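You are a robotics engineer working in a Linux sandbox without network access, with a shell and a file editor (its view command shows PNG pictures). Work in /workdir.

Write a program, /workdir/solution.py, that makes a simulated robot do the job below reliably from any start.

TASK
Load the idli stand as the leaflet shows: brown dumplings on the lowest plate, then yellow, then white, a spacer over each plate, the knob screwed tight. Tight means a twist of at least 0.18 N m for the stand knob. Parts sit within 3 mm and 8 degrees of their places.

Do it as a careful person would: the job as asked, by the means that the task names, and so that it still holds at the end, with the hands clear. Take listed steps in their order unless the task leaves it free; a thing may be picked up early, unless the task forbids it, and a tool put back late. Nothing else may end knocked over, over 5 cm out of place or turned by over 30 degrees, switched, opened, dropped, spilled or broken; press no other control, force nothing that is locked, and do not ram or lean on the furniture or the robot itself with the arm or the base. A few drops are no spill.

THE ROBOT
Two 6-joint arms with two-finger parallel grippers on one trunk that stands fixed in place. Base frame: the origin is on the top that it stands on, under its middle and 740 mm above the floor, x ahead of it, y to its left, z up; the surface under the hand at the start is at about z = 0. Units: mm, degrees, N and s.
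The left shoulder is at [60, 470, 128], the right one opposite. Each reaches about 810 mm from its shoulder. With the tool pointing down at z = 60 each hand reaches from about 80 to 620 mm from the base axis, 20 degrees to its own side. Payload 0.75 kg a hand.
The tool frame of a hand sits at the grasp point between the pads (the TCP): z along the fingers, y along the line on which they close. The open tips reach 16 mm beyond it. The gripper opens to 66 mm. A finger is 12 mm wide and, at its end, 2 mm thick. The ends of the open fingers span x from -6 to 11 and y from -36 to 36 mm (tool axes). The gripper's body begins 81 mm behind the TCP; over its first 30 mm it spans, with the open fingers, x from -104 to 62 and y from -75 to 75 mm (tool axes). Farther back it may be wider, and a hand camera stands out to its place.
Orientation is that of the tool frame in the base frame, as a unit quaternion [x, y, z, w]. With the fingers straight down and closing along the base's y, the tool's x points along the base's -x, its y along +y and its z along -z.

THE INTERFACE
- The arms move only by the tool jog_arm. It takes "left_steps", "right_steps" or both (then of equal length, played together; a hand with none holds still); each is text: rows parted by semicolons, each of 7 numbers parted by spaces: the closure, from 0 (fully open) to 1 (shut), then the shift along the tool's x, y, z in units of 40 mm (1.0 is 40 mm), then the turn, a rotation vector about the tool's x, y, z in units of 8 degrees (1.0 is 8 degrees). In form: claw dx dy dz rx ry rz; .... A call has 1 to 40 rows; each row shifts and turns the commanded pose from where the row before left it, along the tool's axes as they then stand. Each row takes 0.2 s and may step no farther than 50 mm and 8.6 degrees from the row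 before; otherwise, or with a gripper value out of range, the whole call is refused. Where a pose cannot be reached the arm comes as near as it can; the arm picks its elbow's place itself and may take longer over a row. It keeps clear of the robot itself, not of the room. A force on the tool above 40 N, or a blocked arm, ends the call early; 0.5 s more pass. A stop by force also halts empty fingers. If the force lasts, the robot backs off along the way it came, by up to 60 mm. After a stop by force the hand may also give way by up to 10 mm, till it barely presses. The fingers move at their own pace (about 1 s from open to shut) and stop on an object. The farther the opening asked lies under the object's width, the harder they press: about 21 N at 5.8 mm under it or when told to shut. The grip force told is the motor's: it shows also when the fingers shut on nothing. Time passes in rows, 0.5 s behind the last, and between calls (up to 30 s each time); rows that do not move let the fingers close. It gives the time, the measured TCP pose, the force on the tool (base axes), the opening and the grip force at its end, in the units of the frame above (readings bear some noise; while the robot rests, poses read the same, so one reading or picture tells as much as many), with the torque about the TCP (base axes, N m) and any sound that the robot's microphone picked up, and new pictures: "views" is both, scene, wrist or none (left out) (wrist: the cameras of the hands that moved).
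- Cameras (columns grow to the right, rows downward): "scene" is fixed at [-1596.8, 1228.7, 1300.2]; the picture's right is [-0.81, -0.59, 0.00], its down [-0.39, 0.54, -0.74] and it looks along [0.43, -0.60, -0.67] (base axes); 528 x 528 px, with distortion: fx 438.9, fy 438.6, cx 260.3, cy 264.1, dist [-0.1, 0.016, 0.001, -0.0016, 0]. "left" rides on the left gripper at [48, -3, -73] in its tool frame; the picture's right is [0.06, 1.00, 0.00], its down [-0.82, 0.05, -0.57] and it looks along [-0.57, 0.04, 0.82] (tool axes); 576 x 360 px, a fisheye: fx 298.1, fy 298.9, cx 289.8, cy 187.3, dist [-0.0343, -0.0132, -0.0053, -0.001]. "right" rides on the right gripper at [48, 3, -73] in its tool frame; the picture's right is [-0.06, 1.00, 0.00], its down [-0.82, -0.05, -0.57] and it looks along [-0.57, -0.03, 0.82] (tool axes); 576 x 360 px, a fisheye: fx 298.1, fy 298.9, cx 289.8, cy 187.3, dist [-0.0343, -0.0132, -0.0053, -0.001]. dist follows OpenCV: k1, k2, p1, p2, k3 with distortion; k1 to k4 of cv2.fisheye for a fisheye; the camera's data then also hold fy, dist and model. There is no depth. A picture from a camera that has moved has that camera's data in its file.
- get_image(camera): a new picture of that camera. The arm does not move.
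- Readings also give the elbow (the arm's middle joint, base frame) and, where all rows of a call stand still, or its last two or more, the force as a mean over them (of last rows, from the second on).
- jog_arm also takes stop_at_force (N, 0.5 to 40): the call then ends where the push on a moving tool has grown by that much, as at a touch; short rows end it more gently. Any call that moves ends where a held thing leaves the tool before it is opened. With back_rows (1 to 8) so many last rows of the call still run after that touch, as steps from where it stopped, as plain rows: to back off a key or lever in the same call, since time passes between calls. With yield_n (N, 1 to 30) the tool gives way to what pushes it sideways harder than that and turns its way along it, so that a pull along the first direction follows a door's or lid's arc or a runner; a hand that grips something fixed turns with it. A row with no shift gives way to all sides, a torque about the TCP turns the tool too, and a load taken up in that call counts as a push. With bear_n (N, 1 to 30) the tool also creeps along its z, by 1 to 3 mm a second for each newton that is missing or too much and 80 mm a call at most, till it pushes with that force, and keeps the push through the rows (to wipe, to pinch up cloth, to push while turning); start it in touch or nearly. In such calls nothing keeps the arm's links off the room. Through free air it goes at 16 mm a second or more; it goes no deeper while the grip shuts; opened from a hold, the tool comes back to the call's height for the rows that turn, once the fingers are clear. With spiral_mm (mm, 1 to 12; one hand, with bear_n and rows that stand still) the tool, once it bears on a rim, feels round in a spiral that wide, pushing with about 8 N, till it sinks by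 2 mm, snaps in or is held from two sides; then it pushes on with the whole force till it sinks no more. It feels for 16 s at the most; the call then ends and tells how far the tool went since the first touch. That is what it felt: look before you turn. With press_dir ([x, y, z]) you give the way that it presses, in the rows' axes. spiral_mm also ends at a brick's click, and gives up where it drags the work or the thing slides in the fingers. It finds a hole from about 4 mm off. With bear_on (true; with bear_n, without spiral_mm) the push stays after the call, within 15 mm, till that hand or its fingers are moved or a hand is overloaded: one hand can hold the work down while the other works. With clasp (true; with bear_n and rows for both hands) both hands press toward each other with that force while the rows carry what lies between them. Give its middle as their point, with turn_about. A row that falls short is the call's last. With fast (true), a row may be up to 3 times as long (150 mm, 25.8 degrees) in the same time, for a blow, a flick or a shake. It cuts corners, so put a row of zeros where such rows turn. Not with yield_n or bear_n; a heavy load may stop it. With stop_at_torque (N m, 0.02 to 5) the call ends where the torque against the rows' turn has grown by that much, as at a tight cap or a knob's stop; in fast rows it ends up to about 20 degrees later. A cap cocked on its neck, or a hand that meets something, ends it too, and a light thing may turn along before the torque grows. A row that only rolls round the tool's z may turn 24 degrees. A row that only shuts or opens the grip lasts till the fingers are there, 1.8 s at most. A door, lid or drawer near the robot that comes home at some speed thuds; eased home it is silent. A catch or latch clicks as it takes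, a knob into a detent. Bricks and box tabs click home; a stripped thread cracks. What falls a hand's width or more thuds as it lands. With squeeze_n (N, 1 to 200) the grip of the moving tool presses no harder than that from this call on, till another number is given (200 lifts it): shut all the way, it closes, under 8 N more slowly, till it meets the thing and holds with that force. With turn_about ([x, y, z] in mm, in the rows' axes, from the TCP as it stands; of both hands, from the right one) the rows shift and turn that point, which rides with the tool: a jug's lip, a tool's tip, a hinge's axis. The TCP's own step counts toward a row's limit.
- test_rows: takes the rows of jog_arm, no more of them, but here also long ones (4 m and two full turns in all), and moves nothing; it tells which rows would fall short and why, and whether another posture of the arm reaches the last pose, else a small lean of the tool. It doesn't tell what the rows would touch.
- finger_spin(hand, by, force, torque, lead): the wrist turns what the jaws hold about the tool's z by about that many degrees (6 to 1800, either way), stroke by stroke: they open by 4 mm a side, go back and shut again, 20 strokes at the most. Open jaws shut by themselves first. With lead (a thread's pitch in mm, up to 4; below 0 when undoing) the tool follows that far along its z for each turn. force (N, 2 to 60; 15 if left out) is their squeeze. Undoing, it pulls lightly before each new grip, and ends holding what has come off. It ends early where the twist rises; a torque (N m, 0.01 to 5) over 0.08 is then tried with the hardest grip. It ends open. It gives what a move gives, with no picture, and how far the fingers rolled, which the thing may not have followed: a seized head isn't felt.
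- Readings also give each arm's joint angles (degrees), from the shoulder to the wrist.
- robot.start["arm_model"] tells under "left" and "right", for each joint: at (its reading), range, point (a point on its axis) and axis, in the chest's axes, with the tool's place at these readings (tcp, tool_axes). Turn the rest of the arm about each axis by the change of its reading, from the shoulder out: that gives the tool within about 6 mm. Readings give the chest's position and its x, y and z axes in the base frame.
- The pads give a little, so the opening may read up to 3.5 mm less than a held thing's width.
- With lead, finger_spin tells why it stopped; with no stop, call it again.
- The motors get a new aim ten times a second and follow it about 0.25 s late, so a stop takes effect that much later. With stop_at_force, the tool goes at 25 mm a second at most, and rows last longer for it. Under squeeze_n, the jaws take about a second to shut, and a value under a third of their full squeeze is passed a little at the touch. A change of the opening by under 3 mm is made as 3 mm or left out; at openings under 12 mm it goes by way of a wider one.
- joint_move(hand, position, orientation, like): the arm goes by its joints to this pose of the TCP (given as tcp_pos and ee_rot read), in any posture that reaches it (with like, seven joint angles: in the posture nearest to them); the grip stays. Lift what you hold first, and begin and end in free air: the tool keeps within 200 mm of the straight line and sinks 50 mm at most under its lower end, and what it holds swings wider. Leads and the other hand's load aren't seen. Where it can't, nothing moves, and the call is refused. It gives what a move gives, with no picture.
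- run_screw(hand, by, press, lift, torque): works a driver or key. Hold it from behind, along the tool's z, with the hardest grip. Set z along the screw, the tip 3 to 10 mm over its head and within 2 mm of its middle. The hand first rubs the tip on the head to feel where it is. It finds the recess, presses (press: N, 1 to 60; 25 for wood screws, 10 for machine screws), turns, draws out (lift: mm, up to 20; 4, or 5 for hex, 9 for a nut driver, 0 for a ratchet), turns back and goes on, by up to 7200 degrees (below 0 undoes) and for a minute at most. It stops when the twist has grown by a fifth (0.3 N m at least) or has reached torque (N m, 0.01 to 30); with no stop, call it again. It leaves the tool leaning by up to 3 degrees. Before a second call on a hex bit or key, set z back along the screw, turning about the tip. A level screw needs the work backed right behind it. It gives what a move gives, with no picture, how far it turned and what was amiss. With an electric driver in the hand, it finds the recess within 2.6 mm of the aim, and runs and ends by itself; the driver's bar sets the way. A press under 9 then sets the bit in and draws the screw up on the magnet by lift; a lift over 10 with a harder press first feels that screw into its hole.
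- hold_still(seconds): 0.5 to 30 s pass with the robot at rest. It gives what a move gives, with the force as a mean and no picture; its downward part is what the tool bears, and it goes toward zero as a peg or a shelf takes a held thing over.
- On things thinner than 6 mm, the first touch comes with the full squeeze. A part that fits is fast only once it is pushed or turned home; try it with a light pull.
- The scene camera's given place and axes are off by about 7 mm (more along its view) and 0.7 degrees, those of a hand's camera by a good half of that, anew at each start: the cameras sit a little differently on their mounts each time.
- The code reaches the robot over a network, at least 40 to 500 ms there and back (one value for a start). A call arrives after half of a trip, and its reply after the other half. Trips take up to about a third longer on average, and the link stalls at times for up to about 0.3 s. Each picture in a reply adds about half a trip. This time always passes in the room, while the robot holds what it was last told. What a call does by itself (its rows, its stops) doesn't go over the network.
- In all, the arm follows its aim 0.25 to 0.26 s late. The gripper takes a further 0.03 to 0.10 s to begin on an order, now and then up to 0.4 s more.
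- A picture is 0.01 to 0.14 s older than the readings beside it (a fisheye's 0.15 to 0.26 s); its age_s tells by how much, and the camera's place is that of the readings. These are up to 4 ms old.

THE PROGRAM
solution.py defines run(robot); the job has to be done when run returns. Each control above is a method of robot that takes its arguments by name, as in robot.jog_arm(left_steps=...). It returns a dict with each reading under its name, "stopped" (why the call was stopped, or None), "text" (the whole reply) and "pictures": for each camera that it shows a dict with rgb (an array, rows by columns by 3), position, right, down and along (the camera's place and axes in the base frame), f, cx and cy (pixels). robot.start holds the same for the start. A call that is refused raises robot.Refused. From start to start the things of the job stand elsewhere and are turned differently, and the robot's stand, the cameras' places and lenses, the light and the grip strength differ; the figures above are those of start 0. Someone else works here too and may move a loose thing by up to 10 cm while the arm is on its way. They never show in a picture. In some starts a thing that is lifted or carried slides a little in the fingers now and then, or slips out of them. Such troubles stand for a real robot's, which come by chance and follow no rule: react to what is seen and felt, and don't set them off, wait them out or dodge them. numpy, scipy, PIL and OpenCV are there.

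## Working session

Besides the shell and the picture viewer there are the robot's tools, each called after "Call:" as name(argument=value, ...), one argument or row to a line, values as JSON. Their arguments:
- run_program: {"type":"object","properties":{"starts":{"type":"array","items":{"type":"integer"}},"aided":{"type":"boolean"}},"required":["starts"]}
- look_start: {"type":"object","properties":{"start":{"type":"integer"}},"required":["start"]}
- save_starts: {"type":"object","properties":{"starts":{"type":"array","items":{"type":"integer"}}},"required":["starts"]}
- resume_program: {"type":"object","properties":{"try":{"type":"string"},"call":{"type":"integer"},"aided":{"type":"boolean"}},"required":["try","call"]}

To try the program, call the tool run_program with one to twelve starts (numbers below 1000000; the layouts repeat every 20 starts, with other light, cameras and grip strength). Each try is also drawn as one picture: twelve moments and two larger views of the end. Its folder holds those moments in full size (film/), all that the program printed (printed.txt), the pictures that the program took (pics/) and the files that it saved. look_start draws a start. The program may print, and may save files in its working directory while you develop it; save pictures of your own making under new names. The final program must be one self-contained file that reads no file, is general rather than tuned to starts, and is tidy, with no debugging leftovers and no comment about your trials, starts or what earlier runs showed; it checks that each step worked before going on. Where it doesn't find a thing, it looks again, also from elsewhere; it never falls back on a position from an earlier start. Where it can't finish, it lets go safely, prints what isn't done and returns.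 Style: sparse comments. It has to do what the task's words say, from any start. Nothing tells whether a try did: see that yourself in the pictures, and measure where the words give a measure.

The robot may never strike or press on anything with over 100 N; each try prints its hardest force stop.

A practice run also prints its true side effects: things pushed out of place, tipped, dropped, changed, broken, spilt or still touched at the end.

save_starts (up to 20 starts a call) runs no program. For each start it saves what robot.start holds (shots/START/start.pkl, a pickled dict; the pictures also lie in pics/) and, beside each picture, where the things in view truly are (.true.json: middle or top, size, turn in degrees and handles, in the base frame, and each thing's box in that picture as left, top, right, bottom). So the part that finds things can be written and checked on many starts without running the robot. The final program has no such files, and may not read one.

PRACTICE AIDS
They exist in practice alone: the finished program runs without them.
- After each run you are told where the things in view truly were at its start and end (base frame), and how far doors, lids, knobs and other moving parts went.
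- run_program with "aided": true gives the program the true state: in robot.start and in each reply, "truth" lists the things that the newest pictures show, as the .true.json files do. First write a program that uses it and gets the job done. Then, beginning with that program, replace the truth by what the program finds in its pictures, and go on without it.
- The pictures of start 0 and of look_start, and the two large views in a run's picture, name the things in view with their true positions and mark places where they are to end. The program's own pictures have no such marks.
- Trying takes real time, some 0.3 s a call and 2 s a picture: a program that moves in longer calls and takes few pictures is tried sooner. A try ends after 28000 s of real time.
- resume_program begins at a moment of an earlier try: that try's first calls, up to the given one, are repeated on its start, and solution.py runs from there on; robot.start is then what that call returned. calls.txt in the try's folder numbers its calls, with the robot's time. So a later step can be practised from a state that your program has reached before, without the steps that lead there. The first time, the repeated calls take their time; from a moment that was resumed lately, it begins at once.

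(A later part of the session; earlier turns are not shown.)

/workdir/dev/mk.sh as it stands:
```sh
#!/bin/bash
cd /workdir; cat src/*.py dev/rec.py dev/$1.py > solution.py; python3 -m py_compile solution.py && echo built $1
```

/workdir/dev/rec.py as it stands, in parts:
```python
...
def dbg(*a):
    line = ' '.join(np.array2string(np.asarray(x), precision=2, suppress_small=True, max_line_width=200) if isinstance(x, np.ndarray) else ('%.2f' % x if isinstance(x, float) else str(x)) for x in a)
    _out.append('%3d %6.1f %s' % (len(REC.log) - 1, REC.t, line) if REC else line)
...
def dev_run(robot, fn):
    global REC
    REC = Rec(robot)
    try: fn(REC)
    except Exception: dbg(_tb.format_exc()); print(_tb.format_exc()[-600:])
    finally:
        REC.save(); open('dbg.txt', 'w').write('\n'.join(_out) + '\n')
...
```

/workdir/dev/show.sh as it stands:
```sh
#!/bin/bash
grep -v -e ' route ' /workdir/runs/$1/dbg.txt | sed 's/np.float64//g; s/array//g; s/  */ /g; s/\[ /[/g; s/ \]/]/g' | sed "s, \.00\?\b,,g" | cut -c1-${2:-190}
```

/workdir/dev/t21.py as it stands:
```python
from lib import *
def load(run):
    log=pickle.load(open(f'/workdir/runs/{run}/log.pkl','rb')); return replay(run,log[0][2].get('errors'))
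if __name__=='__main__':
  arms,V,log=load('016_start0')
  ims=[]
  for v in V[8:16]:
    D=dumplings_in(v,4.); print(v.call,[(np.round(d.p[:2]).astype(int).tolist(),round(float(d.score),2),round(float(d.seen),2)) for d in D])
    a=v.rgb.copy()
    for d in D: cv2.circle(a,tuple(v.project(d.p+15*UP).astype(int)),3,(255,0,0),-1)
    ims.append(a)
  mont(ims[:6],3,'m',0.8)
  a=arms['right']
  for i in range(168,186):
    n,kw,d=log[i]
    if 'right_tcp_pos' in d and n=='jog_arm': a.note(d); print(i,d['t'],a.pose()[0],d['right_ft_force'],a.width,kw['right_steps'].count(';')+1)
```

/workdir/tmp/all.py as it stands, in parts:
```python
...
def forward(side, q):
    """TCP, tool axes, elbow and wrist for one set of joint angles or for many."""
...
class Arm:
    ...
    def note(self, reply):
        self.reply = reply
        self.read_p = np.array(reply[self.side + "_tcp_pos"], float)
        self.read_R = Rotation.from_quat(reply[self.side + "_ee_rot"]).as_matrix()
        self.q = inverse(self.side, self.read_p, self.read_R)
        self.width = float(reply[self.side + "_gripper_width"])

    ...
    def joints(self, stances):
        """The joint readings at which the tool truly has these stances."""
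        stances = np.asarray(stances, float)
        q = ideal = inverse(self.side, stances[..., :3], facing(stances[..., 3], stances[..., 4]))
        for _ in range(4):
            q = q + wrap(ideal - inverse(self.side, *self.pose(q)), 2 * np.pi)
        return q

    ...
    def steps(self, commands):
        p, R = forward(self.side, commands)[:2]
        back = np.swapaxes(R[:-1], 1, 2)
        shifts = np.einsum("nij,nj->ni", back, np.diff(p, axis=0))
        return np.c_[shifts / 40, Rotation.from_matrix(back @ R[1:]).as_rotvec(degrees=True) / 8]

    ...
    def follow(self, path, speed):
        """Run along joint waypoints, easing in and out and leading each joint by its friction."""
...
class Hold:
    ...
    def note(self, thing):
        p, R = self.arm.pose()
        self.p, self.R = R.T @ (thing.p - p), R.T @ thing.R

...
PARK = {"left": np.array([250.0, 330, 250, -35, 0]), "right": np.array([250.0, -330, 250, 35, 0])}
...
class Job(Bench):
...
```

View /workdir/tmp/m.png

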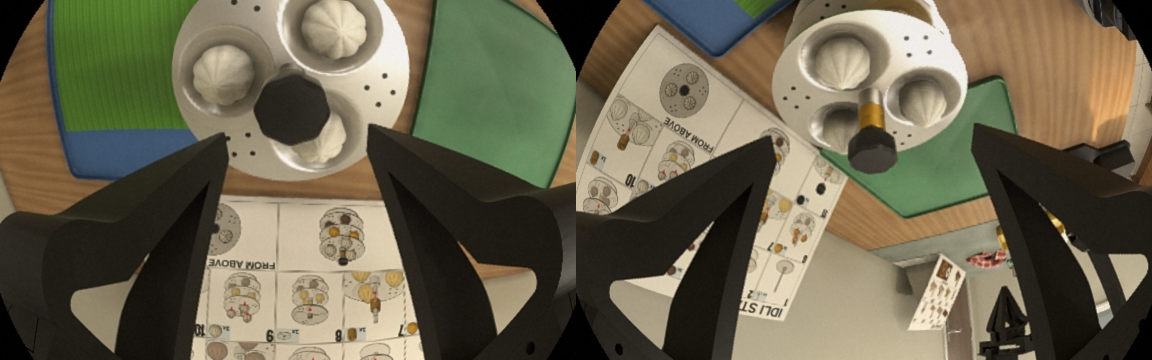

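Call:
run_program(
  starts=[100,101,102,103,105,107,108,112],
  aided=true,
)

```text
start 100: the program ran to its end; ended at 231 s after 158 calls; force stops 1, the hardest at 40 N; side effects: none; picture: runs/028_start100/film.png
truly, at the start (base frame, mm): idli stand middle [298.0, -39.0, 92.0], turned -98.0 degrees; idli plate middle [249.0, 163.0, 18.0], turned -90.0 degrees; brass spacer middle [417.0, -178.0, 15.0], turned -89.0 degrees; brown dumpling middle [210.0, -198.0, 23.0], turned -89.0 degrees; brown dumpling middle [280.0, -272.0, 23.0], turned -89.0 degrees; brown dumpling middle [350.0, -346.0, 23.0], turned -89.0 degrees; idli plate middle [249.0, 327.0, 18.0], turned -90.0 degrees; brass spacer middle [418.0, -233.0, 15.0], turned -89.0 degrees; yellow dumpling middle [279.0, -197.0, 23.0], turned -89.0 degrees; yellow dumpling middle [349.0, -271.0, 23.0], turned -89.0 degrees; yellow dumpling middle [212.0, -348.0, 23.0], turned -89.0 degrees; idli plate middle [391.0, 245.0, 18.0], turned -90.0 degrees; brass spacer middle [418.0, -288.0, 15.0], turned -89.0 degrees; white dumpling middle [348.0, -196.0, 23.0], turned -89.0 degrees; white dumpling middle [211.0, -273.0, 23.0], turned -89.0 degrees; white dumpling middle [281.0, -347.0, 23.0], turned -89.0 degrees
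truly, at the end (base frame, mm): idli stand middle [297.0, -63.0, 92.0], turned -97.0 degrees; idli plate middle [297.0, -64.0, 34.0], turned 16.0 degrees; brass spacer middle [417.0, -178.0, 15.0], turned -89.0 degrees; brown dumpling middle [325.0, -34.0, 42.0], turned -119.0 degrees; brown dumpling middle [259.0, -54.0, 42.0], turned -11.0 degrees; brown dumpling middle [350.0, -346.0, 23.0], turned -89.0 degrees; idli plate middle [249.0, 327.0, 18.0], turned -90.0 degrees; brass spacer middle [418.0, -233.0, 15.0], turned -89.0 degrees; yellow dumpling middle [279.0, -197.0, 23.0], turned -89.0 degrees; yellow dumpling middle [349.0, -271.0, 23.0], turned -89.0 degrees; yellow dumpling middle [212.0, -348.0, 23.0], turned -89.0 degrees; idli plate middle [391.0, 245.0, 18.0], turned -90.0 degrees; brass spacer middle [418.0, -288.0, 15.0], turned -89.0 degrees; white dumpling middle [348.0, -196.0, 23.0], turned -89.0 degrees; white dumpling middle [211.0, -273.0, 23.0], turned -89.0 degrees; white dumpling middle [281.0, -347.0, 23.0], turned -89.0 degrees
^^^^^^^^^^^^^^^^^^^^^^^^^^^^^^^^^^^^^
  File "solution.py", line 198, in go
    self.follow(path, speed)
    ~~~~~~~~~~~^^^^^^^^^^^^^
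  File "solution.py", line 192, in follow
    self.send(points + FRICTION * ways)
    ~~~~~~~~~^^^^^^^^^^^^^^^^^^^^^^^^^^
  File "solution.py", line 179, in send
    raise Trouble("the %s hand was stopped: %s" % (self.side, reason))
<run_path>.Trouble: the right hand was stopped: stopped in row 8 (right hand): the force on the tool passed its limit at 40 N (the readings are from after the stop) (hand on the other arm); the commanded pose is now the measured one

start 101: the program ran to its end; ended at 239 s after 167 calls; force stops 0; side effects: dumpling ragi0 is still touched; picture: runs/028_start101/film.png
truly, at the start (base frame, mm): idli stand middle [352.0, -76.0, 92.0], turned -105.0 degrees; idli plate middle [299.0, 113.0, 18.0], turned -90.0 degrees; brass spacer middle [475.0, -233.0, 15.0], turned -90.0 degrees; brown dumpling middle [268.0, -250.0, 23.0], turned -90.0 degrees; brown dumpling middle [337.0, -325.0, 23.0], turned -90.0 degrees; brown dumpling middle [406.0, -400.0, 23.0], turned -90.0 degrees; idli plate middle [299.0, 277.0, 18.0], turned -90.0 degrees; brass spacer middle [475.0, -288.0, 15.0], turned -90.0 degrees; yellow dumpling middle [337.0, -250.0, 23.0], turned -90.0 degrees; yellow dumpling middle [406.0, -325.0, 23.0], turned -90.0 degrees; yellow dumpling middle [268.0, -400.0, 23.0], turned -90.0 degrees; idli plate middle [441.0, 195.0, 18.0], turned -90.0 degrees; brass spacer middle [475.0, -343.0, 15.0], turned -90.0 degrees; white dumpling middle [406.0, -250.0, 23.0], turned -90.0 degrees; white dumpling middle [268.0, -325.0, 23.0], turned -90.0 degrees; white dumpling middle [337.0, -400.0, 23.0], turned -90.0 degrees
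truly, at the end (base frame, mm): idli stand middle [342.0, -96.0, 92.0], turned -106.0 degrees; idli plate middle [342.0, -96.0, 34.0], turned -75.0 degrees; brass spacer middle [475.0, -233.0, 15.0], turned -90.0 degrees; brown dumpling middle [214.0, -40.0, 90.0], turned -37.0 degrees; brown dumpling middle [337.0, -325.0, 23.0], turned -90.0 degrees; brown dumpling middle [406.0, -400.0, 23.0], turned -90.0 degrees; idli plate middle [299.0, 277.0, 18.0], turned -90.0 degrees; brass spacer middle [475.0, -288.0, 15.0], turned -90.0 degrees; yellow dumpling middle [337.0, -250.0, 23.0], turned -90.0 degrees; yellow dumpling middle [406.0, -325.0, 23.0], turned -90.0 degrees; yellow dumpling middle [268.0, -400.0, 23.0], turned -90.0 degrees; idli plate middle [441.0, 195.0, 18.0], turned -90.0 degrees; white dumpling middle [406.0, -250.0, 23.0], turned -90.0 degrees; white dumpling middle [268.0, -325.0, 23.0], turned -90.0 degrees; white dumpling middle [337.0, -400.0, 23.0], turned -90.0 degrees; stand knob middle [475.0, -408.0, 16.0], turned -90.0 degrees
^^^^^^^^^^^^^^^^^^^^^^^^^^^^^^^^^^^^^^^
  File "solution.py", line 954, in travel
    arm.go(end, np.clip(7 * gap, 80, 150 if arm.hold else 200))
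    ~~~~~~^^^^^^^^^^^^^^^^^^^^^^^^^^^^^^^^^^^^^^^^^^^^^^^^^^^^^
  File "solution.py", line 198, in go
    self.follow(path, speed)
    ~~~~~~~~~~~^^^^^^^^^^^^^
  File "solution.py", line 192, in follow
    self.send(points + FRICTION * ways)
    ~~~~~~~~~^^^^^^^^^^^^^^^^^^^^^^^^^^
  File "solution.py", line 179, in send
    raise Trouble("the %s hand was stopped: %s" % (self.side, reason))
<run_path>.Trouble: the right hand was stopped: out of reach

start 102: the program ran to its end; ended at 936 s after 592 calls; force stops 0; side effects: none; picture: runs/028_start102/film.png
truly, at the start (base frame, mm): idli stand middle [354.0, 32.0, 92.0], turned -103.0 degrees; idli plate middle [299.0, 213.0, 18.0], turned -90.0 degrees; brown dumpling middle [268.0, -150.0, 23.0], turned -90.0 degrees; brown dumpling middle [337.0, -225.0, 23.0], turned -90.0 degrees; brown dumpling middle [406.0, -300.0, 23.0], turned -90.0 degrees; idli plate middle [299.0, 377.0, 18.0], turned -90.0 degrees; brass spacer middle [475.0, -188.0, 15.0], turned -90.0 degrees; yellow dumpling middle [337.0, -150.0, 23.0], turned -90.0 degrees; yellow dumpling middle [406.0, -225.0, 23.0], turned -90.0 degrees; yellow dumpling middle [268.0, -300.0, 23.0], turned -90.0 degrees; idli plate middle [441.0, 295.0, 18.0], turned -90.0 degrees; brass spacer middle [475.0, -243.0, 15.0], turned -90.0 degrees; white dumpling middle [406.0, -150.0, 23.0], turned -90.0 degrees; white dumpling middle [268.0, -225.0, 23.0], turned -90.0 degrees; white dumpling middle [337.0, -300.0, 23.0], turned -90.0 degrees; stand knob middle [475.0, -308.0, 16.0], turned -90.0 degrees
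truly, at the end (base frame, mm): idli stand middle [296.0, -27.0, 92.0], turned -103.0 degrees; idli plate middle [296.0, -27.0, 34.0], turned -60.0 degrees; brown dumpling middle [297.0, 13.0, 42.0], turned -176.0 degrees; idli plate middle [296.0, -27.0, 134.0], turned -64.0 degrees; yellow dumpling middle [263.0, -6.0, 92.0], turned -121.0 degrees; idli plate middle [296.0, -27.0, 84.0], turned 118.0 degrees; brass spacer middle [296.0, -27.0, 159.0], turned -59.0 degrees; white dumpling middle [300.0, 13.0, 142.0], turned -92.0 degrees; white dumpling middle [329.0, -52.0, 142.0], turned -147.0 degrees; white dumpling middle [258.0, -44.0, 141.0], turned -75.0 degrees; stand knob middle [475.0, -308.0, 16.0], turned -90.0 degrees; blue tray middle [370.0, -225.0, 7.0], turned -90.0 degrees; leaflet middle [621.0, 15.0, 133.0], turned -90.0 degrees; green tray middle [370.0, 295.0, 7.0], turned -90.0 degrees
(seat)))
                      ~~~~~~~~~~^^^^^^^^^^^^^^^^^^^^^^
  File "solution.py", line 1184, in leave
    arm.go(ahead(arm.stance(), -grip.approach), 80)
    ~~~~~~^^^^^^^^^^^^^^^^^^^^^^^^^^^^^^^^^^^^^^^^^
  File "solution.py", line 198, in go
    self.follow(path, speed)
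    ~~~~~~~~~~~^^^^^^^^^^^^^
  File "solution.py", line 192, in follow
    self.send(points + FRICTION * ways)
    ~~~~~~~~~^^^^^^^^^^^^^^^^^^^^^^^^^^
  File "solution.py", line 179, in send
    raise Trouble("the %s hand was stopped: %s" % (self.side, reason))
<run_path>.Trouble: the right hand was stopped: out of reach

start 103: the program ran to its end; ended at 1056 s after 787 calls; force stops 0; side effects: none; picture: runs/028_start103/film.png
truly, at the start (base frame, mm): idli stand middle [400.0, -3.0, 92.0], turned -71.0 degrees; idli plate middle [302.0, 184.0, 18.0], turned -89.0 degrees; brown dumpling middle [268.0, -150.0, 23.0], turned -90.0 degrees; brown dumpling middle [337.0, -225.0, 23.0], turned -90.0 degrees; brown dumpling middle [406.0, -300.0, 23.0], turned -90.0 degrees; idli plate middle [299.0, 348.0, 18.0], turned -89.0 degrees; brass spacer middle [475.0, -188.0, 15.0], turned -90.0 degrees; yellow dumpling middle [337.0, -150.0, 23.0], turned -90.0 degrees; yellow dumpling middle [406.0, -225.0, 23.0], turned -90.0 degrees; yellow dumpling middle [268.0, -300.0, 23.0], turned -90.0 degrees; idli plate middle [442.0, 268.0, 18.0], turned -89.0 degrees; brass spacer middle [475.0, -243.0, 15.0], turned -90.0 degrees; white dumpling middle [406.0, -150.0, 23.0], turned -90.0 degrees; white dumpling middle [268.0, -225.0, 23.0], turned -90.0 degrees; white dumpling middle [337.0, -300.0, 23.0], turned -90.0 degrees; stand knob middle [475.0, -308.0, 16.0], turned -90.0 degrees
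truly, at the end (base frame, mm): idli stand middle [295.0, -29.0, 92.0], turned 109.0 degrees; idli plate middle [295.0, -29.0, 34.0], turned 116.0 degrees; brown dumpling middle [292.0, -71.0, 42.0], turned 96.0 degrees; brown dumpling middle [260.0, -8.0, 41.0], turned 67.0 degrees; idli plate middle [295.0, -30.0, 134.0], turned 112.0 degrees; yellow dumpling middle [328.0, -55.0, 92.0], turned 40.0 degrees; yellow dumpling middle [300.0, 10.0, 91.0], turned 118.0 degrees; idli plate middle [295.0, -29.0, 84.0], turned -67.0 degrees; brass spacer middle [294.0, -30.0, 159.0], turned 78.0 degrees; white dumpling middle [290.0, -70.0, 141.0], turned 84.0 degrees; white dumpling middle [262.0, -6.0, 141.0], turned 26.0 degrees; white dumpling middle [333.0, -16.0, 141.0], turned 101.0 degrees; stand knob middle [295.0, -29.0, 181.0], turned -114.0 degrees; green tray middle [371.0, 267.0, 7.0], turned -89.0 degrees; blue tray middle [370.0, -225.0, 7.0], turned -90.0 degrees; leaflet middle [627.0, -9.0, 133.0], turned -89.0 degrees

start 105: the program ran to its end; ended at 517 s after 325 calls; force stops 0; side effects: none; picture: runs/028_start105/film.png
truly, at the start (base frame, mm): idli stand middle [327.0, -14.0, 92.0], turned -101.0 degrees; idli plate middle [299.0, 213.0, 18.0], turned -90.0 degrees; brown dumpling middle [260.0, -167.0, 23.0], turned -88.0 degrees; brown dumpling middle [331.0, -239.0, 23.0], turned -88.0 degrees; brown dumpling middle [403.0, -311.0, 23.0], turned -88.0 degrees; idli plate middle [299.0, 377.0, 18.0], turned -90.0 degrees; brass spacer middle [468.0, -196.0, 15.0], turned -88.0 degrees; yellow dumpling middle [328.0, -164.0, 23.0], turned -88.0 degrees; yellow dumpling middle [400.0, -236.0, 23.0], turned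 -88.0 degrees; yellow dumpling middle [266.0, -317.0, 23.0], turned -88.0 degrees; idli plate middle [441.0, 295.0, 18.0], turned -90.0 degrees; brass spacer middle [470.0, -251.0, 15.0], turned -88.0 degrees; white dumpling middle [397.0, -161.0, 23.0], turned -88.0 degrees; white dumpling middle [263.0, -242.0, 23.0], turned -88.0 degrees; white dumpling middle [335.0, -314.0, 23.0], turned -88.0 degrees; stand knob middle [473.0, -316.0, 16.0], turned -88.0 degrees
truly, at the end (base frame, mm): idli stand middle [296.0, -41.0, 92.0], turned -103.0 degrees; idli plate middle [296.0, -42.0, 34.0], turned -60.0 degrees; brown dumpling middle [297.0, -2.0, 42.0], turned 1.0 degrees; brown dumpling middle [262.0, -63.0, 42.0], turned 35.0 degrees; idli plate middle [299.0, 377.0, 18.0], turned -90.0 degrees; brass spacer middle [468.0, -196.0, 15.0], turned -88.0 degrees; yellow dumpling middle [332.0, -20.0, 90.0], turned -61.0 degrees; yellow dumpling middle [425.0, -253.0, 23.0], turned -82.0 degrees; yellow dumpling middle [266.0, -317.0, 23.0], turned -88.0 degrees; idli plate middle [296.0, -41.0, 84.0], turned -120.0 degrees; brass spacer middle [470.0, -251.0, 15.0], turned -88.0 degrees; white dumpling middle [397.0, -161.0, 23.0], turned -88.0 degrees; white dumpling middle [263.0, -242.0, 23.0], turned -88.0 degrees; white dumpling middle [335.0, -314.0, 23.0], turned -88.0 degrees; stand knob middle [473.0, -316.0, 16.0], turned -88.0 degrees; blue tray middle [364.0, -237.0, 7.0], turned -88.0 degrees
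, line 1434, in work
    self.load()
    ~~~~~~~~~^^
  File "solution.py", line 1446, in load
    self.add_dumpling(LAYERS[storey], max(empty, key=lambda well: norm(self.top.at(well) - SHOULDER["right"])))
    ~~~~~~~~~~~~~~~~~^^^^^^^^^^^^^^^^^^^^^^^^^^^^^^^^^^^^^^^^^^^^^^^^^^^^^^^^^^^^^^^^^^^^^^^^^^^^^^^^^^^^^^^^^^
  File "solution.py", line 1280, in add_dumpling
    heading = self.take(arm, dumpling, Thing("dumpling", plate.at(well)), 35)
  File "solution.py", line 1163, in take
    raise Trouble("the %s is not where it was" % thing.kind)
<run_path>.Trouble: the dumpling is not where it was

start 107: the program ran to its end; ended at 219 s after 145 calls; force stops 1, the hardest at 40 N; side effects: none; picture: runs/028_start107/film.png
truly, at the start (base frame, mm): idli stand middle [308.0, -72.0, 92.0], turned -87.0 degrees; idli plate middle [249.0, 113.0, 18.0], turned -90.0 degrees; brown dumpling middle [216.0, -249.0, 23.0], turned -90.0 degrees; brown dumpling middle [285.0, -324.0, 23.0], turned -90.0 degrees; brown dumpling middle [355.0, -398.0, 23.0], turned -90.0 degrees; idli plate middle [249.0, 277.0, 18.0], turned -90.0 degrees; brass spacer middle [423.0, -286.0, 15.0], turned -90.0 degrees; yellow dumpling middle [285.0, -249.0, 23.0], turned -90.0 degrees; yellow dumpling middle [354.0, -323.0, 23.0], turned -90.0 degrees; yellow dumpling middle [217.0, -399.0, 23.0], turned -90.0 degrees; idli plate middle [391.0, 195.0, 18.0], turned -90.0 degrees; brass spacer middle [423.0, -341.0, 15.0], turned -90.0 degrees; white dumpling middle [216.0, -324.0, 23.0], turned -90.0 degrees; white dumpling middle [286.0, -399.0, 23.0], turned -90.0 degrees; stand knob middle [424.0, -406.0, 16.0], turned -90.0 degrees; blue tray middle [318.0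, -324.0, 7.0], turned -90.0 degrees
truly, at the end (base frame, mm): idli stand middle [309.0, -75.0, 92.0], turned -87.0 degrees; idli plate middle [309.0, -75.0, 34.0], turned 15.0 degrees; brass spacer middle [423.0, -231.0, 15.0], turned -90.0 degrees; brown dumpling middle [338.0, -48.0, 42.0], turned -120.0 degrees; brown dumpling middle [270.0, -65.0, 42.0], turned -11.0 degrees; brown dumpling middle [355.0, -398.0, 23.0], turned -90.0 degrees; idli plate middle [249.0, 277.0, 18.0], turned -90.0 degrees; brass spacer middle [423.0, -286.0, 15.0], turned -90.0 degrees; yellow dumpling middle [285.0, -249.0, 23.0], turned -90.0 degrees; yellow dumpling middle [354.0, -323.0, 23.0], turned -90.0 degrees; yellow dumpling middle [217.0, -399.0, 23.0], turned -90.0 degrees; idli plate middle [391.0, 195.0, 18.0], turned -90.0 degrees; brass spacer middle [423.0, -341.0, 15.0], turned -90.0 degrees; white dumpling middle [354.0, -248.0, 23.0], turned -90.0 degrees; white dumpling middle [216.0, -324.0, 23.0], turned -90.0 degrees; white dumpling middle [286.0, -399.0, 23.0], turned -90.0 degrees
^^^^^^^^^^^^^^^^^^^^^^^^^^^^^^^^^^^^^
  File "solution.py", line 198, in go
    self.follow(path, speed)
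    ~~~~~~~~~~~^^^^^^^^^^^^^
  File "solution.py", line 192, in follow
    self.send(points + FRICTION * ways)
    ~~~~~~~~~^^^^^^^^^^^^^^^^^^^^^^^^^^
  File "solution.py", line 179, in send
    raise Trouble("the %s hand was stopped: %s" % (self.side, reason))
<run_path>.Trouble: the right hand was stopped: stopped in row 9 (right hand): the force on the tool passed its limit at 40 N (the readings are from after the stop) (hand on the other arm); the commanded pose is now the measured one

start 108: the program ran to its end; ended at 539 s after 335 calls; force stops 0; side effects: none; picture: runs/028_start108/film.png
truly, at the start (base frame, mm): idli stand middle [327.0, -74.0, 92.0], turned -88.0 degrees; idli plate middle [249.0, 113.0, 18.0], turned -90.0 degrees; brass spacer middle [425.0, -233.0, 15.0], turned -90.0 degrees; brown dumpling middle [218.0, -250.0, 23.0], turned -90.0 degrees; brown dumpling middle [287.0, -325.0, 23.0], turned -90.0 degrees; brown dumpling middle [356.0, -400.0, 23.0], turned -90.0 degrees; idli plate middle [249.0, 277.0, 18.0], turned -90.0 degrees; brass spacer middle [425.0, -288.0, 15.0], turned -90.0 degrees; yellow dumpling middle [287.0, -250.0, 23.0], turned -90.0 degrees; yellow dumpling middle [356.0, -325.0, 23.0], turned -90.0 degrees; yellow dumpling middle [218.0, -400.0, 23.0], turned -90.0 degrees; idli plate middle [391.0, 195.0, 18.0], turned -90.0 degrees; white dumpling middle [356.0, -250.0, 23.0], turned -90.0 degrees; white dumpling middle [218.0, -325.0, 23.0], turned -90.0 degrees; white dumpling middle [287.0, -400.0, 23.0], turned -90.0 degrees; stand knob middle [425.0, -408.0, 16.0], turned -90.0 degrees
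truly, at the end (base frame, mm): idli stand middle [328.0, -76.0, 92.0], turned -88.0 degrees; idli plate middle [328.0, -76.0, 34.0], turned -77.0 degrees; brass spacer middle [329.0, -76.0, 59.0], turned 32.0 degrees; brown dumpling middle [341.0, -37.0, 42.0], turned -91.0 degrees; brown dumpling middle [356.0, -105.0, 42.0], turned -131.0 degrees; brown dumpling middle [288.0, -87.0, 42.0], turned 50.0 degrees; idli plate middle [249.0, 277.0, 18.0], turned -90.0 degrees; brass spacer middle [425.0, -288.0, 15.0], turned -90.0 degrees; yellow dumpling middle [368.0, -67.0, 91.0], turned 45.0 degrees; yellow dumpling middle [300.0, -45.0, 91.0], turned -143.0 degrees; yellow dumpling middle [218.0, -400.0, 23.0], turned -90.0 degrees; idli plate middle [328.0, -76.0, 84.0], turned -137.0 degrees; brass spacer middle [425.0, -343.0, 15.0], turned -90.0 degrees; white dumpling middle [356.0, -250.0, 23.0], turned -90.0 degrees; white dumpling middle [218.0, -325.0, 23.0], turned -90.0 degrees; white dumpling middle [287.0, -400.0, 23.0], turned -90.0 degrees
(well)), 35)
  File "solution.py", line 1168, in take
    self.grasp(arm, thing, grasp)
    ~~~~~~~~~~^^^^^^^^^^^^^^^^^^^
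  File "solution.py", line 1142, in grasp
    arm.go(stance, 90)
    ~~~~~~^^^^^^^^^^^^
  File "solution.py", line 198, in go
    self.follow(path, speed)
    ~~~~~~~~~~~^^^^^^^^^^^^^
  File "solution.py", line 192, in follow
    self.send(points + FRICTION * ways)
    ~~~~~~~~~^^^^^^^^^^^^^^^^^^^^^^^^^^
  File "solution.py", line 179, in send
    raise Trouble("the %s hand was stopped: %s" % (self.side, reason))
<run_path>.Trouble: the right hand was stopped: out of reach

start 112: the program ran to its end; ended at 214 s after 152 calls; force stops 0; side effects: dumpling ragi1 is still touched; picture: runs/028_start112/film.png
truly, at the start (base frame, mm): idli stand middle [363.0, -41.0, 92.0], turned -97.0 degrees; idli plate middle [303.0, 177.0, 18.0], turned -90.0 degrees; brass spacer middle [475.0, -183.0, 15.0], turned -90.0 degrees; brown dumpling middle [268.0, -200.0, 23.0], turned -90.0 degrees; brown dumpling middle [337.0, -275.0, 23.0], turned -90.0 degrees; brown dumpling middle [406.0, -350.0, 23.0], turned -90.0 degrees; idli plate middle [302.0, 341.0, 18.0], turned -90.0 degrees; brass spacer middle [475.0, -238.0, 15.0], turned -90.0 degrees; yellow dumpling middle [337.0, -200.0, 23.0], turned -90.0 degrees; yellow dumpling middle [406.0, -275.0, 23.0], turned -90.0 degrees; yellow dumpling middle [268.0, -350.0, 23.0], turned -90.0 degrees; idli plate middle [445.0, 259.0, 18.0], turned -90.0 degrees; brass spacer middle [475.0, -293.0, 15.0], turned -90.0 degrees; white dumpling middle [406.0, -200.0, 23.0], turned -90.0 degrees; white dumpling middle [268.0, -275.0, 23.0], turned -90.0 degrees; white dumpling middle [337.0, -350.0, 23.0], turned -90.0 degrees
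truly, at the end (base frame, mm): idli stand middle [299.0, -63.0, 92.0], turned -96.0 degrees; idli plate middle [299.0, -63.0, 34.0], turned 0.0 degrees; brass spacer middle [475.0, -183.0, 15.0], turned -90.0 degrees; brown dumpling middle [334.0, -44.0, 41.0], turned -134.0 degrees; brown dumpling middle [220.0, 5.0, 90.0], turned -47.0 degrees; brown dumpling middle [406.0, -350.0, 23.0], turned -90.0 degrees; idli plate middle [302.0, 341.0, 18.0], turned -90.0 degrees; brass spacer middle [475.0, -238.0, 15.0], turned -90.0 degrees; yellow dumpling middle [337.0, -200.0, 23.0], turned -90.0 degrees; yellow dumpling middle [406.0, -275.0, 23.0], turned -90.0 degrees; yellow dumpling middle [268.0, -350.0, 23.0], turned -90.0 degrees; idli plate middle [445.0, 259.0, 18.0], turned -90.0 degrees; brass spacer middle [475.0, -293.0, 15.0], turned -90.0 degrees; white dumpling middle [406.0, -200.0, 23.0], turned -90.0 degrees; white dumpling middle [268.0, -275.0, 23.0], turned -90.0 degrees; white dumpling middle [337.0, -350.0, 23.0], turned -90.0 degrees
^^^^^^^^^^^^^^^^^^^^^^^^^^^^^^^^^^^^^^^
  File "solution.py", line 954, in travel
    arm.go(end, np.clip(7 * gap, 80, 150 if arm.hold else 200))
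    ~~~~~~^^^^^^^^^^^^^^^^^^^^^^^^^^^^^^^^^^^^^^^^^^^^^^^^^^^^^
  File "solution.py", line 198, in go
    self.follow(path, speed)
    ~~~~~~~~~~~^^^^^^^^^^^^^
  File "solution.py", line 192, in follow
    self.send(points + FRICTION * ways)
    ~~~~~~~~~^^^^^^^^^^^^^^^^^^^^^^^^^^
  File "solution.py", line 179, in send
    raise Trouble("the %s hand was stopped: %s" % (self.side, reason))
<run_path>.Trouble: the right hand was stopped: out of reach
```

```bash
cd /workdir; for s in 100 101 102 105 107 108 112; do echo == $s; grep -v -e '^ *File' -e '^  ' -e '^Trace' -e '^<run' runs/028_start$s/dbg.txt | sed 's/np.float64//g; s/array//g; s/  */ /g; s/\[ /[/g; s/ \]/]/g' | grep -v -e '^$' -e Traceback | tail -5 | cut -c1-330; grep "route left" runs/028_start$s/dbg.txt | tail -1; done
```

```text
== 100
155 225.9 RESULT brown [1.57 0.12 0.] brown off 1.8 0.1 z 42 tilt 0
155 225.9 SNAP 155 4
155 225.9 choose right dumpling 14.62 10.48 0.00 -30.00 -15
156 227.7 route right 4 [373.12 -345.68 90.78 0. -15.]
157 230.1 HALT stopped in row 8 (right hand): the force on the tool passed its limit at 40 N (the readings are from after the stop) (hand on the other arm); the commanded pose is now the measured one []
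105  155.9 route left 2 [224.09 102.86 240.9  -65.92  22.  ]
== 101
160 226.5 settled 1
161 229.4 shut 33.00 [0.03 0.64 -0.2]
164 232.2 inhand dumpling [-0.36 0.75 1.75] [-0. 0. -0.] 0.74 0.74 T(0.2 -0.2 1.9 t0)
164 232.2 route right 5 [353.67 -53.3 80.13 120. -15.03]
166 237.7 HALT out of reach ['row 7 (row 7: the arm would meet the other arm; short by 3.0 mm and 1.0 degrees)']
148  211.3 route left 2 [263.91  66.13 240.9  -63.21  22.  ]
== 102
586 926.8 inhand spacer [0.82 0.39 -0.87] [0. 5.41 -0.] 0.61 0.61 T(0.4 0.8 -0.9 t4)
587 929.0 down [-0.39 -0. 1.13]
589 930.3 inhand spacer [0.3 0.43 -0.07] [0. 1.34 0.] 0.64 0.64 T(0.7 0.0 -1.1 t1)
589 930.3 leave spacer [-0.64 0.38 1.07] miss [-0.38 0.02 1.17] T(0.7 0.0 -1.1 t1)
591 934.1 HALT out of reach ["row 6 (row 6: the arm would meet the robot's body; short by 6.0 mm and 0.0 degrees)"]
460  735.2 route left 2 [217.58 134.25 340.9  -64.86  22.  ]
== 105
321 510.2 RESULT yellow [0.91 0.34 0.] yello off 0.5 0.5 z 90 tilt 2
321 510.2 SNAP 321 8
321 510.2 choose right dumpling 12.89 13.99 -35.00 -15.00 10
322 512.9 route right 2 [386.53 -233.53 93.34 -35. 10.]
325 516.9 refind dumpling [-1.21 1.02 0.] 0.14 1.00 T(25.7 -18.2 0.3 t0)
287  459.6 route left 2 [217.52 122.13 290.9  -65.64  22.  ]
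== 107
142 213.3 RESULT brown [0.47 -0.94 0.] brown off 0.6 -0.6 z 42 tilt 0
142 213.3 SNAP 142 4
142 213.3 choose right dumpling 14.83 10.48 5.00 -30.00 -15
143 215.1 route right 3 [369.65 -398.83 90.78 5. -15.]
144 217.5 HALT stopped in row 9 (right hand): the force on the tool passed its limit at 40 N (the readings are from after the stop) (hand on the other arm); the commanded pose is now the measured one []
 91  141.6 route left 2 [229.27  90.03 240.9  -65.99  22.  ]
== 108
329 527.2 choose right dumpling 12.49 15.13 55.00 55.00 10
330 529.5 route right 2 [216.61 -407.67 93.34 55. 10.]
333 535.0 refind dumpling [-0.37 0.59 0.] 0.83 1.00 T(0.2 -0.3 0.3 t0)
333 535.0 found dumpling [-0.37 0.59 0.] 0.83 T(0.2 -0.3 0.3 t0)
334 537.3 HALT out of reach ["row 5 (row 5: the arm would meet the robot's body; short by 12.0 mm and 0.0 degrees)"]
262  421.1 route left 2 [249.65  87.26 290.9  -63.64  22.  ]
== 112
145 201.7 settled 3
146 204.4 shut 32.20 [0.12 -0.81 0.01]
149 207.1 inhand dumpling [0.1 -0.01 1.57] [-0. 0. 0.] 0.70 0.70 T(-0.8 -0.1 0.8 t0)
149 207.1 route right 4 [260.92 -37.2 80.65 105. -15.16]
151 212.8 HALT out of reach ['row 9 (row 9: the arm would meet the other arm; short by 5.0 mm and 2.0 degrees)']
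108  154.1 route left 2 [223.38 103.71 240.9  -65.96  22.  ]
```

```bash
cd /workdir/dev; cat > t28.py <<'P'
from t21 import *
for run,call in (('028_start102',591),('028_start108',334),('028_start101',166),('028_start112',151),('028_start100',157),('028_start107',144)):
    arms,V,log=load(run)
    d=log[call][2]; 
    for n,a in arms.items():
        a.note(d); p,R,e,w=forward(n,a.q)
        print(run,n,'q',np.degrees(a.q).round(),'tcp',p.round(),'wrist',w.round(),'elbow',e.round(),'z',R[:,2].round(2),'x',R[:,0].round(2))
    print(d['text'][:0], [ (k,d[k]) for k in d if 'reach' in k])
P
python3 t28.py; grep -h "out of reach" ../runs/0*/calls.txt | head; python3 - <<'P'
import pickle
log=pickle.load(open('/workdir/runs/028_start108/log.pkl','rb'))
print(log[334][2]['text'])
P
```

```text
028_start102 left q [-64.   0.  71.  -1.  86.   2.] tcp [215. 140. 349.] wrist [183. 213. 532.] elbow [ 61. 468. 434.] z [ 0.16 -0.36 -0.92] x [-0.37  0.84 -0.4 ]
028_start102 right q [ 77.  19.  80. -31.  63.  66.] tcp [257. -41. 208.] wrist [152. -86. 372.] elbow [  83. -374.  418.] z [ 0.52  0.22 -0.82] x [-0.77 -0.28 -0.57]
 [('right hand out of reach, approached as far as the arm can', "row 6 (row 6: the arm would meet the robot's body; short by 6.0 mm and 0.0 degrees)")]
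028_start108 left q [-64.   9.  71.   1.  76.  -2.] tcp [247.  90. 302.] wrist [209. 162. 485.] elbow [ 80. 428. 430.] z [ 0.19 -0.36 -0.91] x [-0.42  0.81 -0.41]
028_start108 right q [ 16. -18. 144.   9.  48. -48.] tcp [ 217. -402.   45.] wrist [ 202. -430.  242.] elbow [ -32. -496.  419.] z [ 0.07  0.14 -0.99] x [-0.52 -0.84 -0.16]
 [('right hand out of reach, approached as far as the arm can', "row 5 (row 5: the arm would meet the robot's body; short by 12.0 mm and 0.0 degrees)")]
028_start101 left q [-64.  14.  74.   1.  70.   0.] tcp [262.  71. 249.] wrist [226. 136. 435.] elbow [ 92. 405. 425.] z [ 0.19 -0.33 -0.93] x [-0.4   0.84 -0.37]
028_start101 right q [ 71.  45.  55.  -1.  95. -14.] tcp [216. -39.  97.] wrist [230.  14. 289.] elbow [ 132. -265.  343.] z [-0.07 -0.26 -0.96] x [-0.08 -0.96  0.27]
 [('right hand out of reach, approached as far as the arm can', 'row 7 (row 7: the arm would meet the other arm; short by 3.0 mm and 1.0 degrees)')]
028_start112 left q [-68.   4.  86.   3.  64.  -1.] tcp [222.  95. 252.] wrist [181. 172. 432.] elbow [ 68. 450. 433.] z [ 0.21 -0.38 -0.9 ] x [-0.34  0.84 -0.43]
028_start112 right q [ 73.  57.  33.  -5. 105. -14.] tcp [225.   6.  99.] wrist [223.  63. 291.] elbow [ 135. -223.  293.] z [ 0.01 -0.29 -0.96] x [-0.07 -0.96  0.29]
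 [('right hand out of reach, approached as far as the arm can', 'row 9 (row 9: the arm would meet the other arm; short by 5.0 mm and 2.0 degrees)')]
028_start100 left q [-64.   1.  84.  -3.  68.   2.] tcp [227. 112. 278.] wrist [196. 196. 457.] elbow [ 63. 464. 434.] z [ 0.15 -0.42 -0.89] x [-0.39  0.81 -0.45]
028_start100 right q [ 70.  45.  39. -11. 111. -52.] tcp [253. -47. 181.] wrist [237.  15. 371.] elbow [ 135. -265.  343.] z [ 0.08 -0.31 -0.95] x [ 0.48 -0.82  0.31]
 []
028_start107 left q [-65.   4.  82.   1.  66.   0.] tcp [238.  95. 283.] wrist [195. 182. 458.] elbow [ 68. 453. 433.] z [ 0.22 -0.44 -0.87] x [-0.36  0.8  -0.49]
028_start107 right q [ 70.  44.  41. -12. 109. -52.] tcp [259. -50. 182.] wrist [239.  10. 371.] elbow [ 135. -270.  347.] z [ 0.1  -0.3  -0.95] x [ 0.46 -0.83  0.31]
 []
t: 537.3
left_tcp_pos: [247.4, 89.8, 302.5]
left_ee_rot: [0.506, 0.836, -0.107, 0.181]
left_ft_force: [0.2, -1.1, 0.1]
left_moment: [0.02, 0.03, 0.04]
left_gripper_width: 65.9
left_grasp_force: 0.1
left_joint angles: [64.2, -2.4, 0.0, 82.0, -1.1, 76.2, 1.9]
left_elbow: [79.9, 427.9, 429.9]
right_tcp_pos: [216.7, -402.5, 44.9]
right_ee_rot: [-0.484, 0.871, 0.043, 0.066]
right_ft_force: [0.9, -0.5, 3.9]
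right_moment: [-0.09, 0.04, 0.06]
right_gripper_width: 55.9
right_grasp_force: 0.0
right_joint angles: [15.5, -29.3, 0.0, 155.4, 8.8, 48.0, -48.2]
right_elbow: [-30.9, -495.2, 419.0]
right hand out of reach, approached as far as the arm can: row 5 (row 5: the arm would meet the robot's body; short by 12.0 mm and 0.0 degrees)
right joints allow a turn about the tool's z of: [70.0, 0.0]
chest position: [-0.0, -0.1, 128.2]
chest axes: [[1.0, 0.0, 0.0], [0.0, 1.0, 0.0], [0.0, 0.0, 1.0]]
```

View /workdir/runs/028_start108/film.png

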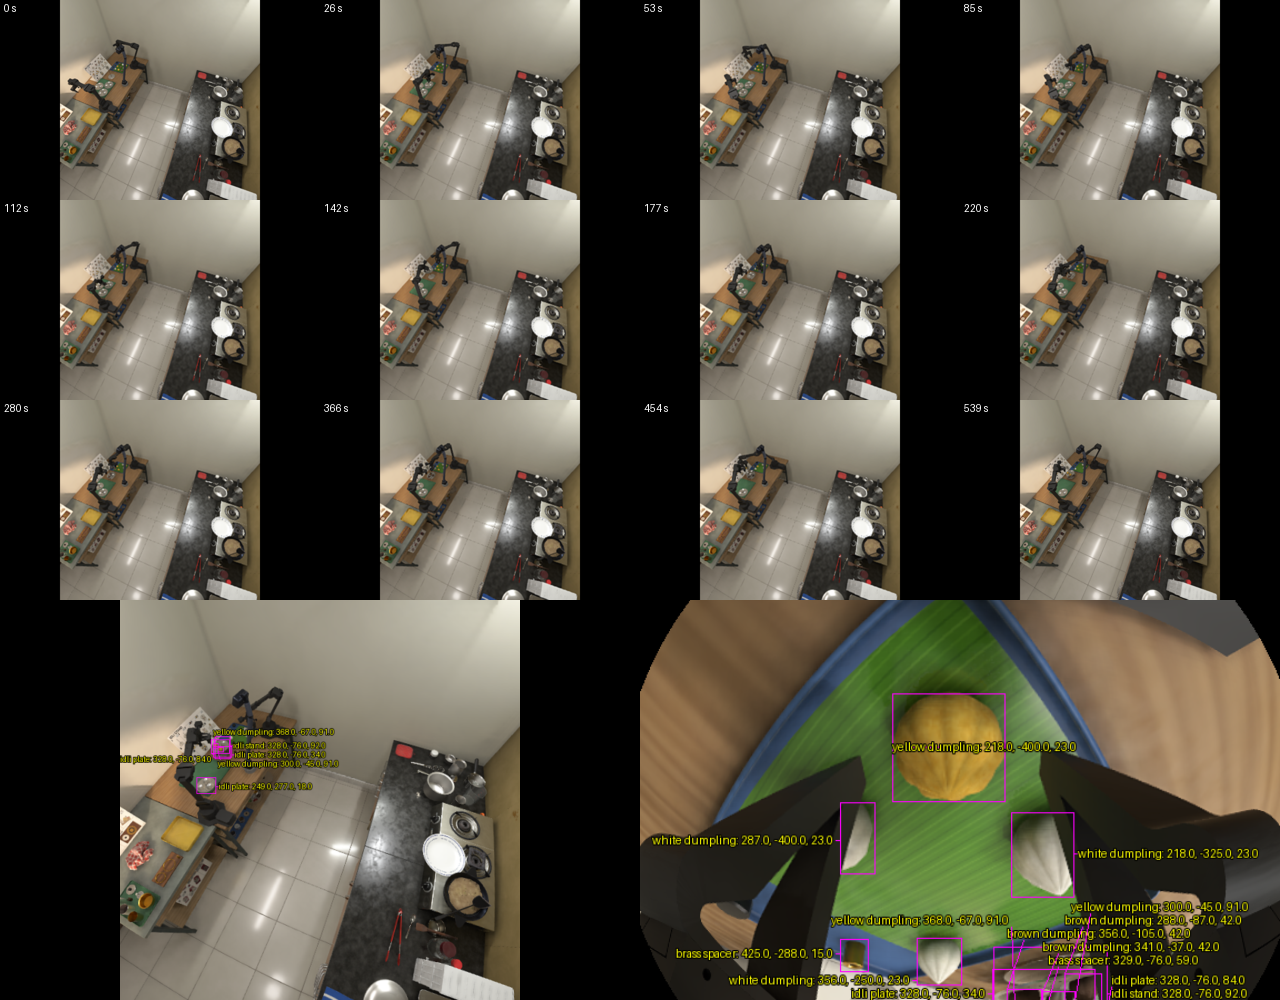

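```bash
cd /workdir; cat > dev/x6.py <<'P'
import re
def _go(r):
    job = Job(r)
    for arm in (job.left, job.right):
        arm.follow(np.linspace(arm.q, arm.joints(PARK[arm.side]), 30)[1:], 200)
    def ray(arm, a, b, n=28):
        a, b = np.radians(a), np.radians(b)
        Q = np.vstack([np.linspace(arm.command, a, 12), np.linspace(a, b, n + 1)[1:]])
        rows = "; ".join(" ".join("%.5f" % v for v in (0, *s)) for s in arm.steps(Q))
        try: d = r.test_rows(**{arm.side + '_steps': rows})
        except r.Refused as e: return 'refused ' + str(e)[:60]
        m = re.search(r'rows? (\d+)', d['text'])
        if not _out: dbg(d['text'][-700:])
        if not m: return 'free'
        k = int(m.group(1)); why = re.search(r'row \d+: ([^;]*)', d['text'])
        p, R, e, w = forward(arm.side, Q[k])
        return '%s w %s p %s %s' % (np.degrees(Q[k]).round(), w.round(), p.round(), why and why.group(1)[-22:])
    R = job.right
    for q2, q3, q5 in ((-20, 120, 60), (0, 100, 70), (0, 80, 100), (19, 80, 63), (19, 100, 60), (30, 60, 90), (45, 50, 85), (45, 70, 60), (57, 33, 100), (30, 90, 30), (10, 115, 30)):
        dbg('swing', ray(R, [62, q2, q3, 0, q5, 0], [90, q2, q3, 0, q5, 0]))
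    dbg('swing out', ray(R, [-62, 19, 80, 0, 70, 0], [-90, 19, 80, 0, 70, 0]))
    for q1, q2, q5, q6 in ((16, -18, 48, 0), (16, -18, 48, 90), (16, -18, 30, 0), (16, -18, 20, 0), (16, -18, 65, 0), (16, -30, 60, 0), (16, -10, 48, 0), (16, -10, 30, 0), (16, 0, 30, 0), (50, -18, 48, 0), (-20, -18, 48, 0), (16, -40, 70, 0), (16, -55, 90, 0)):
        dbg('bend', ray(R, [q1, q2, 125, 0, q5, q6], [q1, q2, 153, 0, q5, q6]))
    L = job.left
    for q2, q3, q5 in ((0, 100, 70), (19, 80, 63), (45, 50, 85)):
        dbg('swing L', ray(L, [-62, q2, q3, 0, q5, 0], [-90, q2, q3, 0, q5, 0]))
def run(robot): dev_run(robot, _go)
P
dev/mk.sh x6
```

```text
built x6
```

Call:
resume_program(
  try="028_start108",
  call=1,
)

```text
start 108: the program ran to its end; ended at 14 s after 30 calls; force stops 0; side effects: none; picture: runs/029_start108/film.png
truly, at the start (base frame, mm): idli stand middle [327.0, -74.0, 92.0], turned -88.0 degrees; idli plate middle [249.0, 113.0, 18.0], turned -90.0 degrees; brass spacer middle [425.0, -233.0, 15.0], turned -90.0 degrees; brown dumpling middle [218.0, -250.0, 23.0], turned -90.0 degrees; brown dumpling middle [287.0, -325.0, 23.0], turned -90.0 degrees; brown dumpling middle [356.0, -400.0, 23.0], turned -90.0 degrees; idli plate middle [249.0, 277.0, 18.0], turned -90.0 degrees; brass spacer middle [425.0, -288.0, 15.0], turned -90.0 degrees; yellow dumpling middle [287.0, -250.0, 23.0], turned -90.0 degrees; yellow dumpling middle [356.0, -325.0, 23.0], turned -90.0 degrees; yellow dumpling middle [218.0, -400.0, 23.0], turned -90.0 degrees; idli plate middle [391.0, 195.0, 18.0], turned -90.0 degrees; white dumpling middle [356.0, -250.0, 23.0], turned -90.0 degrees; white dumpling middle [218.0, -325.0, 23.0],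 turned -90.0 degrees; white dumpling middle [287.0, -400.0, 23.0], turned -90.0 degrees; stand knob middle [425.0, -408.0, 16.0], turned -90.0 degrees
truly, at the end (base frame, mm): idli stand middle [327.0, -74.0, 92.0], turned -88.0 degrees; idli plate middle [249.0, 113.0, 18.0], turned -90.0 degrees; brass spacer middle [425.0, -233.0, 15.0], turned -90.0 degrees; brown dumpling middle [218.0, -250.0, 23.0], turned -90.0 degrees; brown dumpling middle [287.0, -325.0, 23.0], turned -90.0 degrees; brown dumpling middle [356.0, -400.0, 23.0], turned -90.0 degrees; idli plate middle [249.0, 277.0, 18.0], turned -90.0 degrees; brass spacer middle [425.0, -288.0, 15.0], turned -90.0 degrees; yellow dumpling middle [287.0, -250.0, 23.0], turned -90.0 degrees; yellow dumpling middle [356.0, -325.0, 23.0], turned -90.0 degrees; yellow dumpling middle [218.0, -400.0, 23.0], turned -90.0 degrees; idli plate middle [391.0, 195.0, 18.0], turned -90.0 degrees; brass spacer middle [425.0, -343.0, 15.0], turned -90.0 degrees; white dumpling middle [356.0, -250.0, 23.0], turned -90.0 degrees; white dumpling middle [218.0, -325.0, 23.0], turned -90.0 degrees; white dumpling middle [287.0, -400.0, 23.0], turned -90.0 degrees
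```

```bash
cd /workdir; dev/show.sh 029_start108 400
```

```text
 3 5.9 right hand would fall short: row 27, 28, 29, 30, 31, 32, 33, 34, 35, 36, 37, 38, 39 (row 27: the arm would meet the robot's body; short by 5.0 mm and 1.0 degrees; no clear posture reaches the last pose from here; it does with the tool turned by [0.0, 14.0, 5.0] degrees about the base axes)
 3 5.9 swing [78. -20. 120. 0. 60. 0.] w [100. -283. 363.] p [114. -217. 176.] meet the robot's body
 4 5.9 swing [78. 0. 100. 0. 70. 0.] w [121. -181. 382.] p [129. -147. 185.] meet the robot's body
 5 5.9 swing [77. 0. 80. 0. 100. 0.] w [126. -182. 486.] p [126. -182. 286.] meet the robot's body
 6 5.9 swing [78. 19. 80. 0. 63. 0.] w [142. -83. 370.] p [155. -22. 180.] meet the robot's body
 7 5.9 swing [78. 19. 100. 0. 60. 0.] w [135. -116. 272.] p [136. -113. 72.] meet the robot's body
 8 5.9 swing [78. 30. 60. 0. 90. 0.] w [154. -27. 393.] p [154. -27. 193.] meet the robot's body
 9 5.9 swing [78. 45. 50. 0. 85. 0.] w [167. 34. 318.] p [167. 34. 118.] meet the robot's body
 10 5.9 swing [78. 45. 70. 0. 60. 0.] w [162. 8. 218.] p [165. 25. 19.] meet the robot's body
 11 5.9 swing [78. 57. 33. 0. 100. 0.] w [176. 74. 295.] p [169. 40. 98.] meet the robot's body
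 12 5.9 swing [78. 30. 90. 0. 30. 0.] w [146. -66. 243.] p [167. 31. 70.] meet the robot's body
 13 5.9 swing [78. 10. 115. 0. 30. 0.] w [122. -178. 257.] p [140. -95. 76.] meet the robot's body
 14 5.9 swing out [-66. 19. 80. 0. 70. 0.] w [221. -832. 370.] p [237. -867. 174.] meet the robot's body
 15 5.9 bend [16. -18. 150. 0. 48. 0.] w [183. -435. 218.] p [183. -435. 18.] meet the robot's body
 16 5.9 bend [16. -18. 144. 0. 48. 90.] w [202. -429. 243.] p [223. -423. 44.] meet the robot's body
 17 5.9 bend [16. -18. 152. 0. 30. 0.] w [177. -437. 211.] p [230. -421. 19.] meet the robot's body
 18 5.9 bend free
 19 5.9 bend [16. -18. 143. 0. 65. 0.] w [205. -428. 247.] p [172. -438. 50.] meet the robot's body
 20 5.9 bend [16. -30. 148. 0. 60. 0.] w [168. -439. 252.] p [174. -437. 52.] meet the robot's body
 21 5.9 bend [16. -10. 148. 0. 48. 0.] w [202. -429. 206.] p [182. -435. 8.] meet the robot's body
 22 5.9 bend [16. -10. 149. 0. 30. 0.] w [198. -430. 203.] p [235. -420. 7.] meet the robot's body
 23 5.9 bend [16. 0. 147. 0. 30. 0.] w [217. -425. 182.] p [227. -422. -17.] meet the robot's body
 24 5.9 bend [50. -18. 150. 0. 48. 0.] w [143. -372. 218.] p [143. -372. 18.] meet the robot's body
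 25 5.9 bend [-20. -18. 150. 0. 48. 0.] w [181. -514. 218.] p [181. -514. 18.] meet the robot's body
 26 5.9 bend [16. -40. 144. 0. 70. 0.] w [151. -444. 290.] p [171. -438. 91.] meet the robot's body
 27 5.9 bend [16. -55. 142. 0. 90. 0.] w [107. -456. 319.] p [117. -454. 120.] meet the robot's body
 28 5.9 swing L [-77. 0. 100. 0. 70. 0.] w [126. 182. 382.] p [134. 148. 185.] meet the robot's body
 29 5.9 swing L [-77. 19. 80. 0. 63. 0.] w [149. 84. 370.] p [163. 24. 180.] meet the robot's body
 30 5.9 swing L [-77. 45. 50. 0. 85. 0.] w [176. -32. 318.] p [176. -32. 118.] meet the robot's body
```

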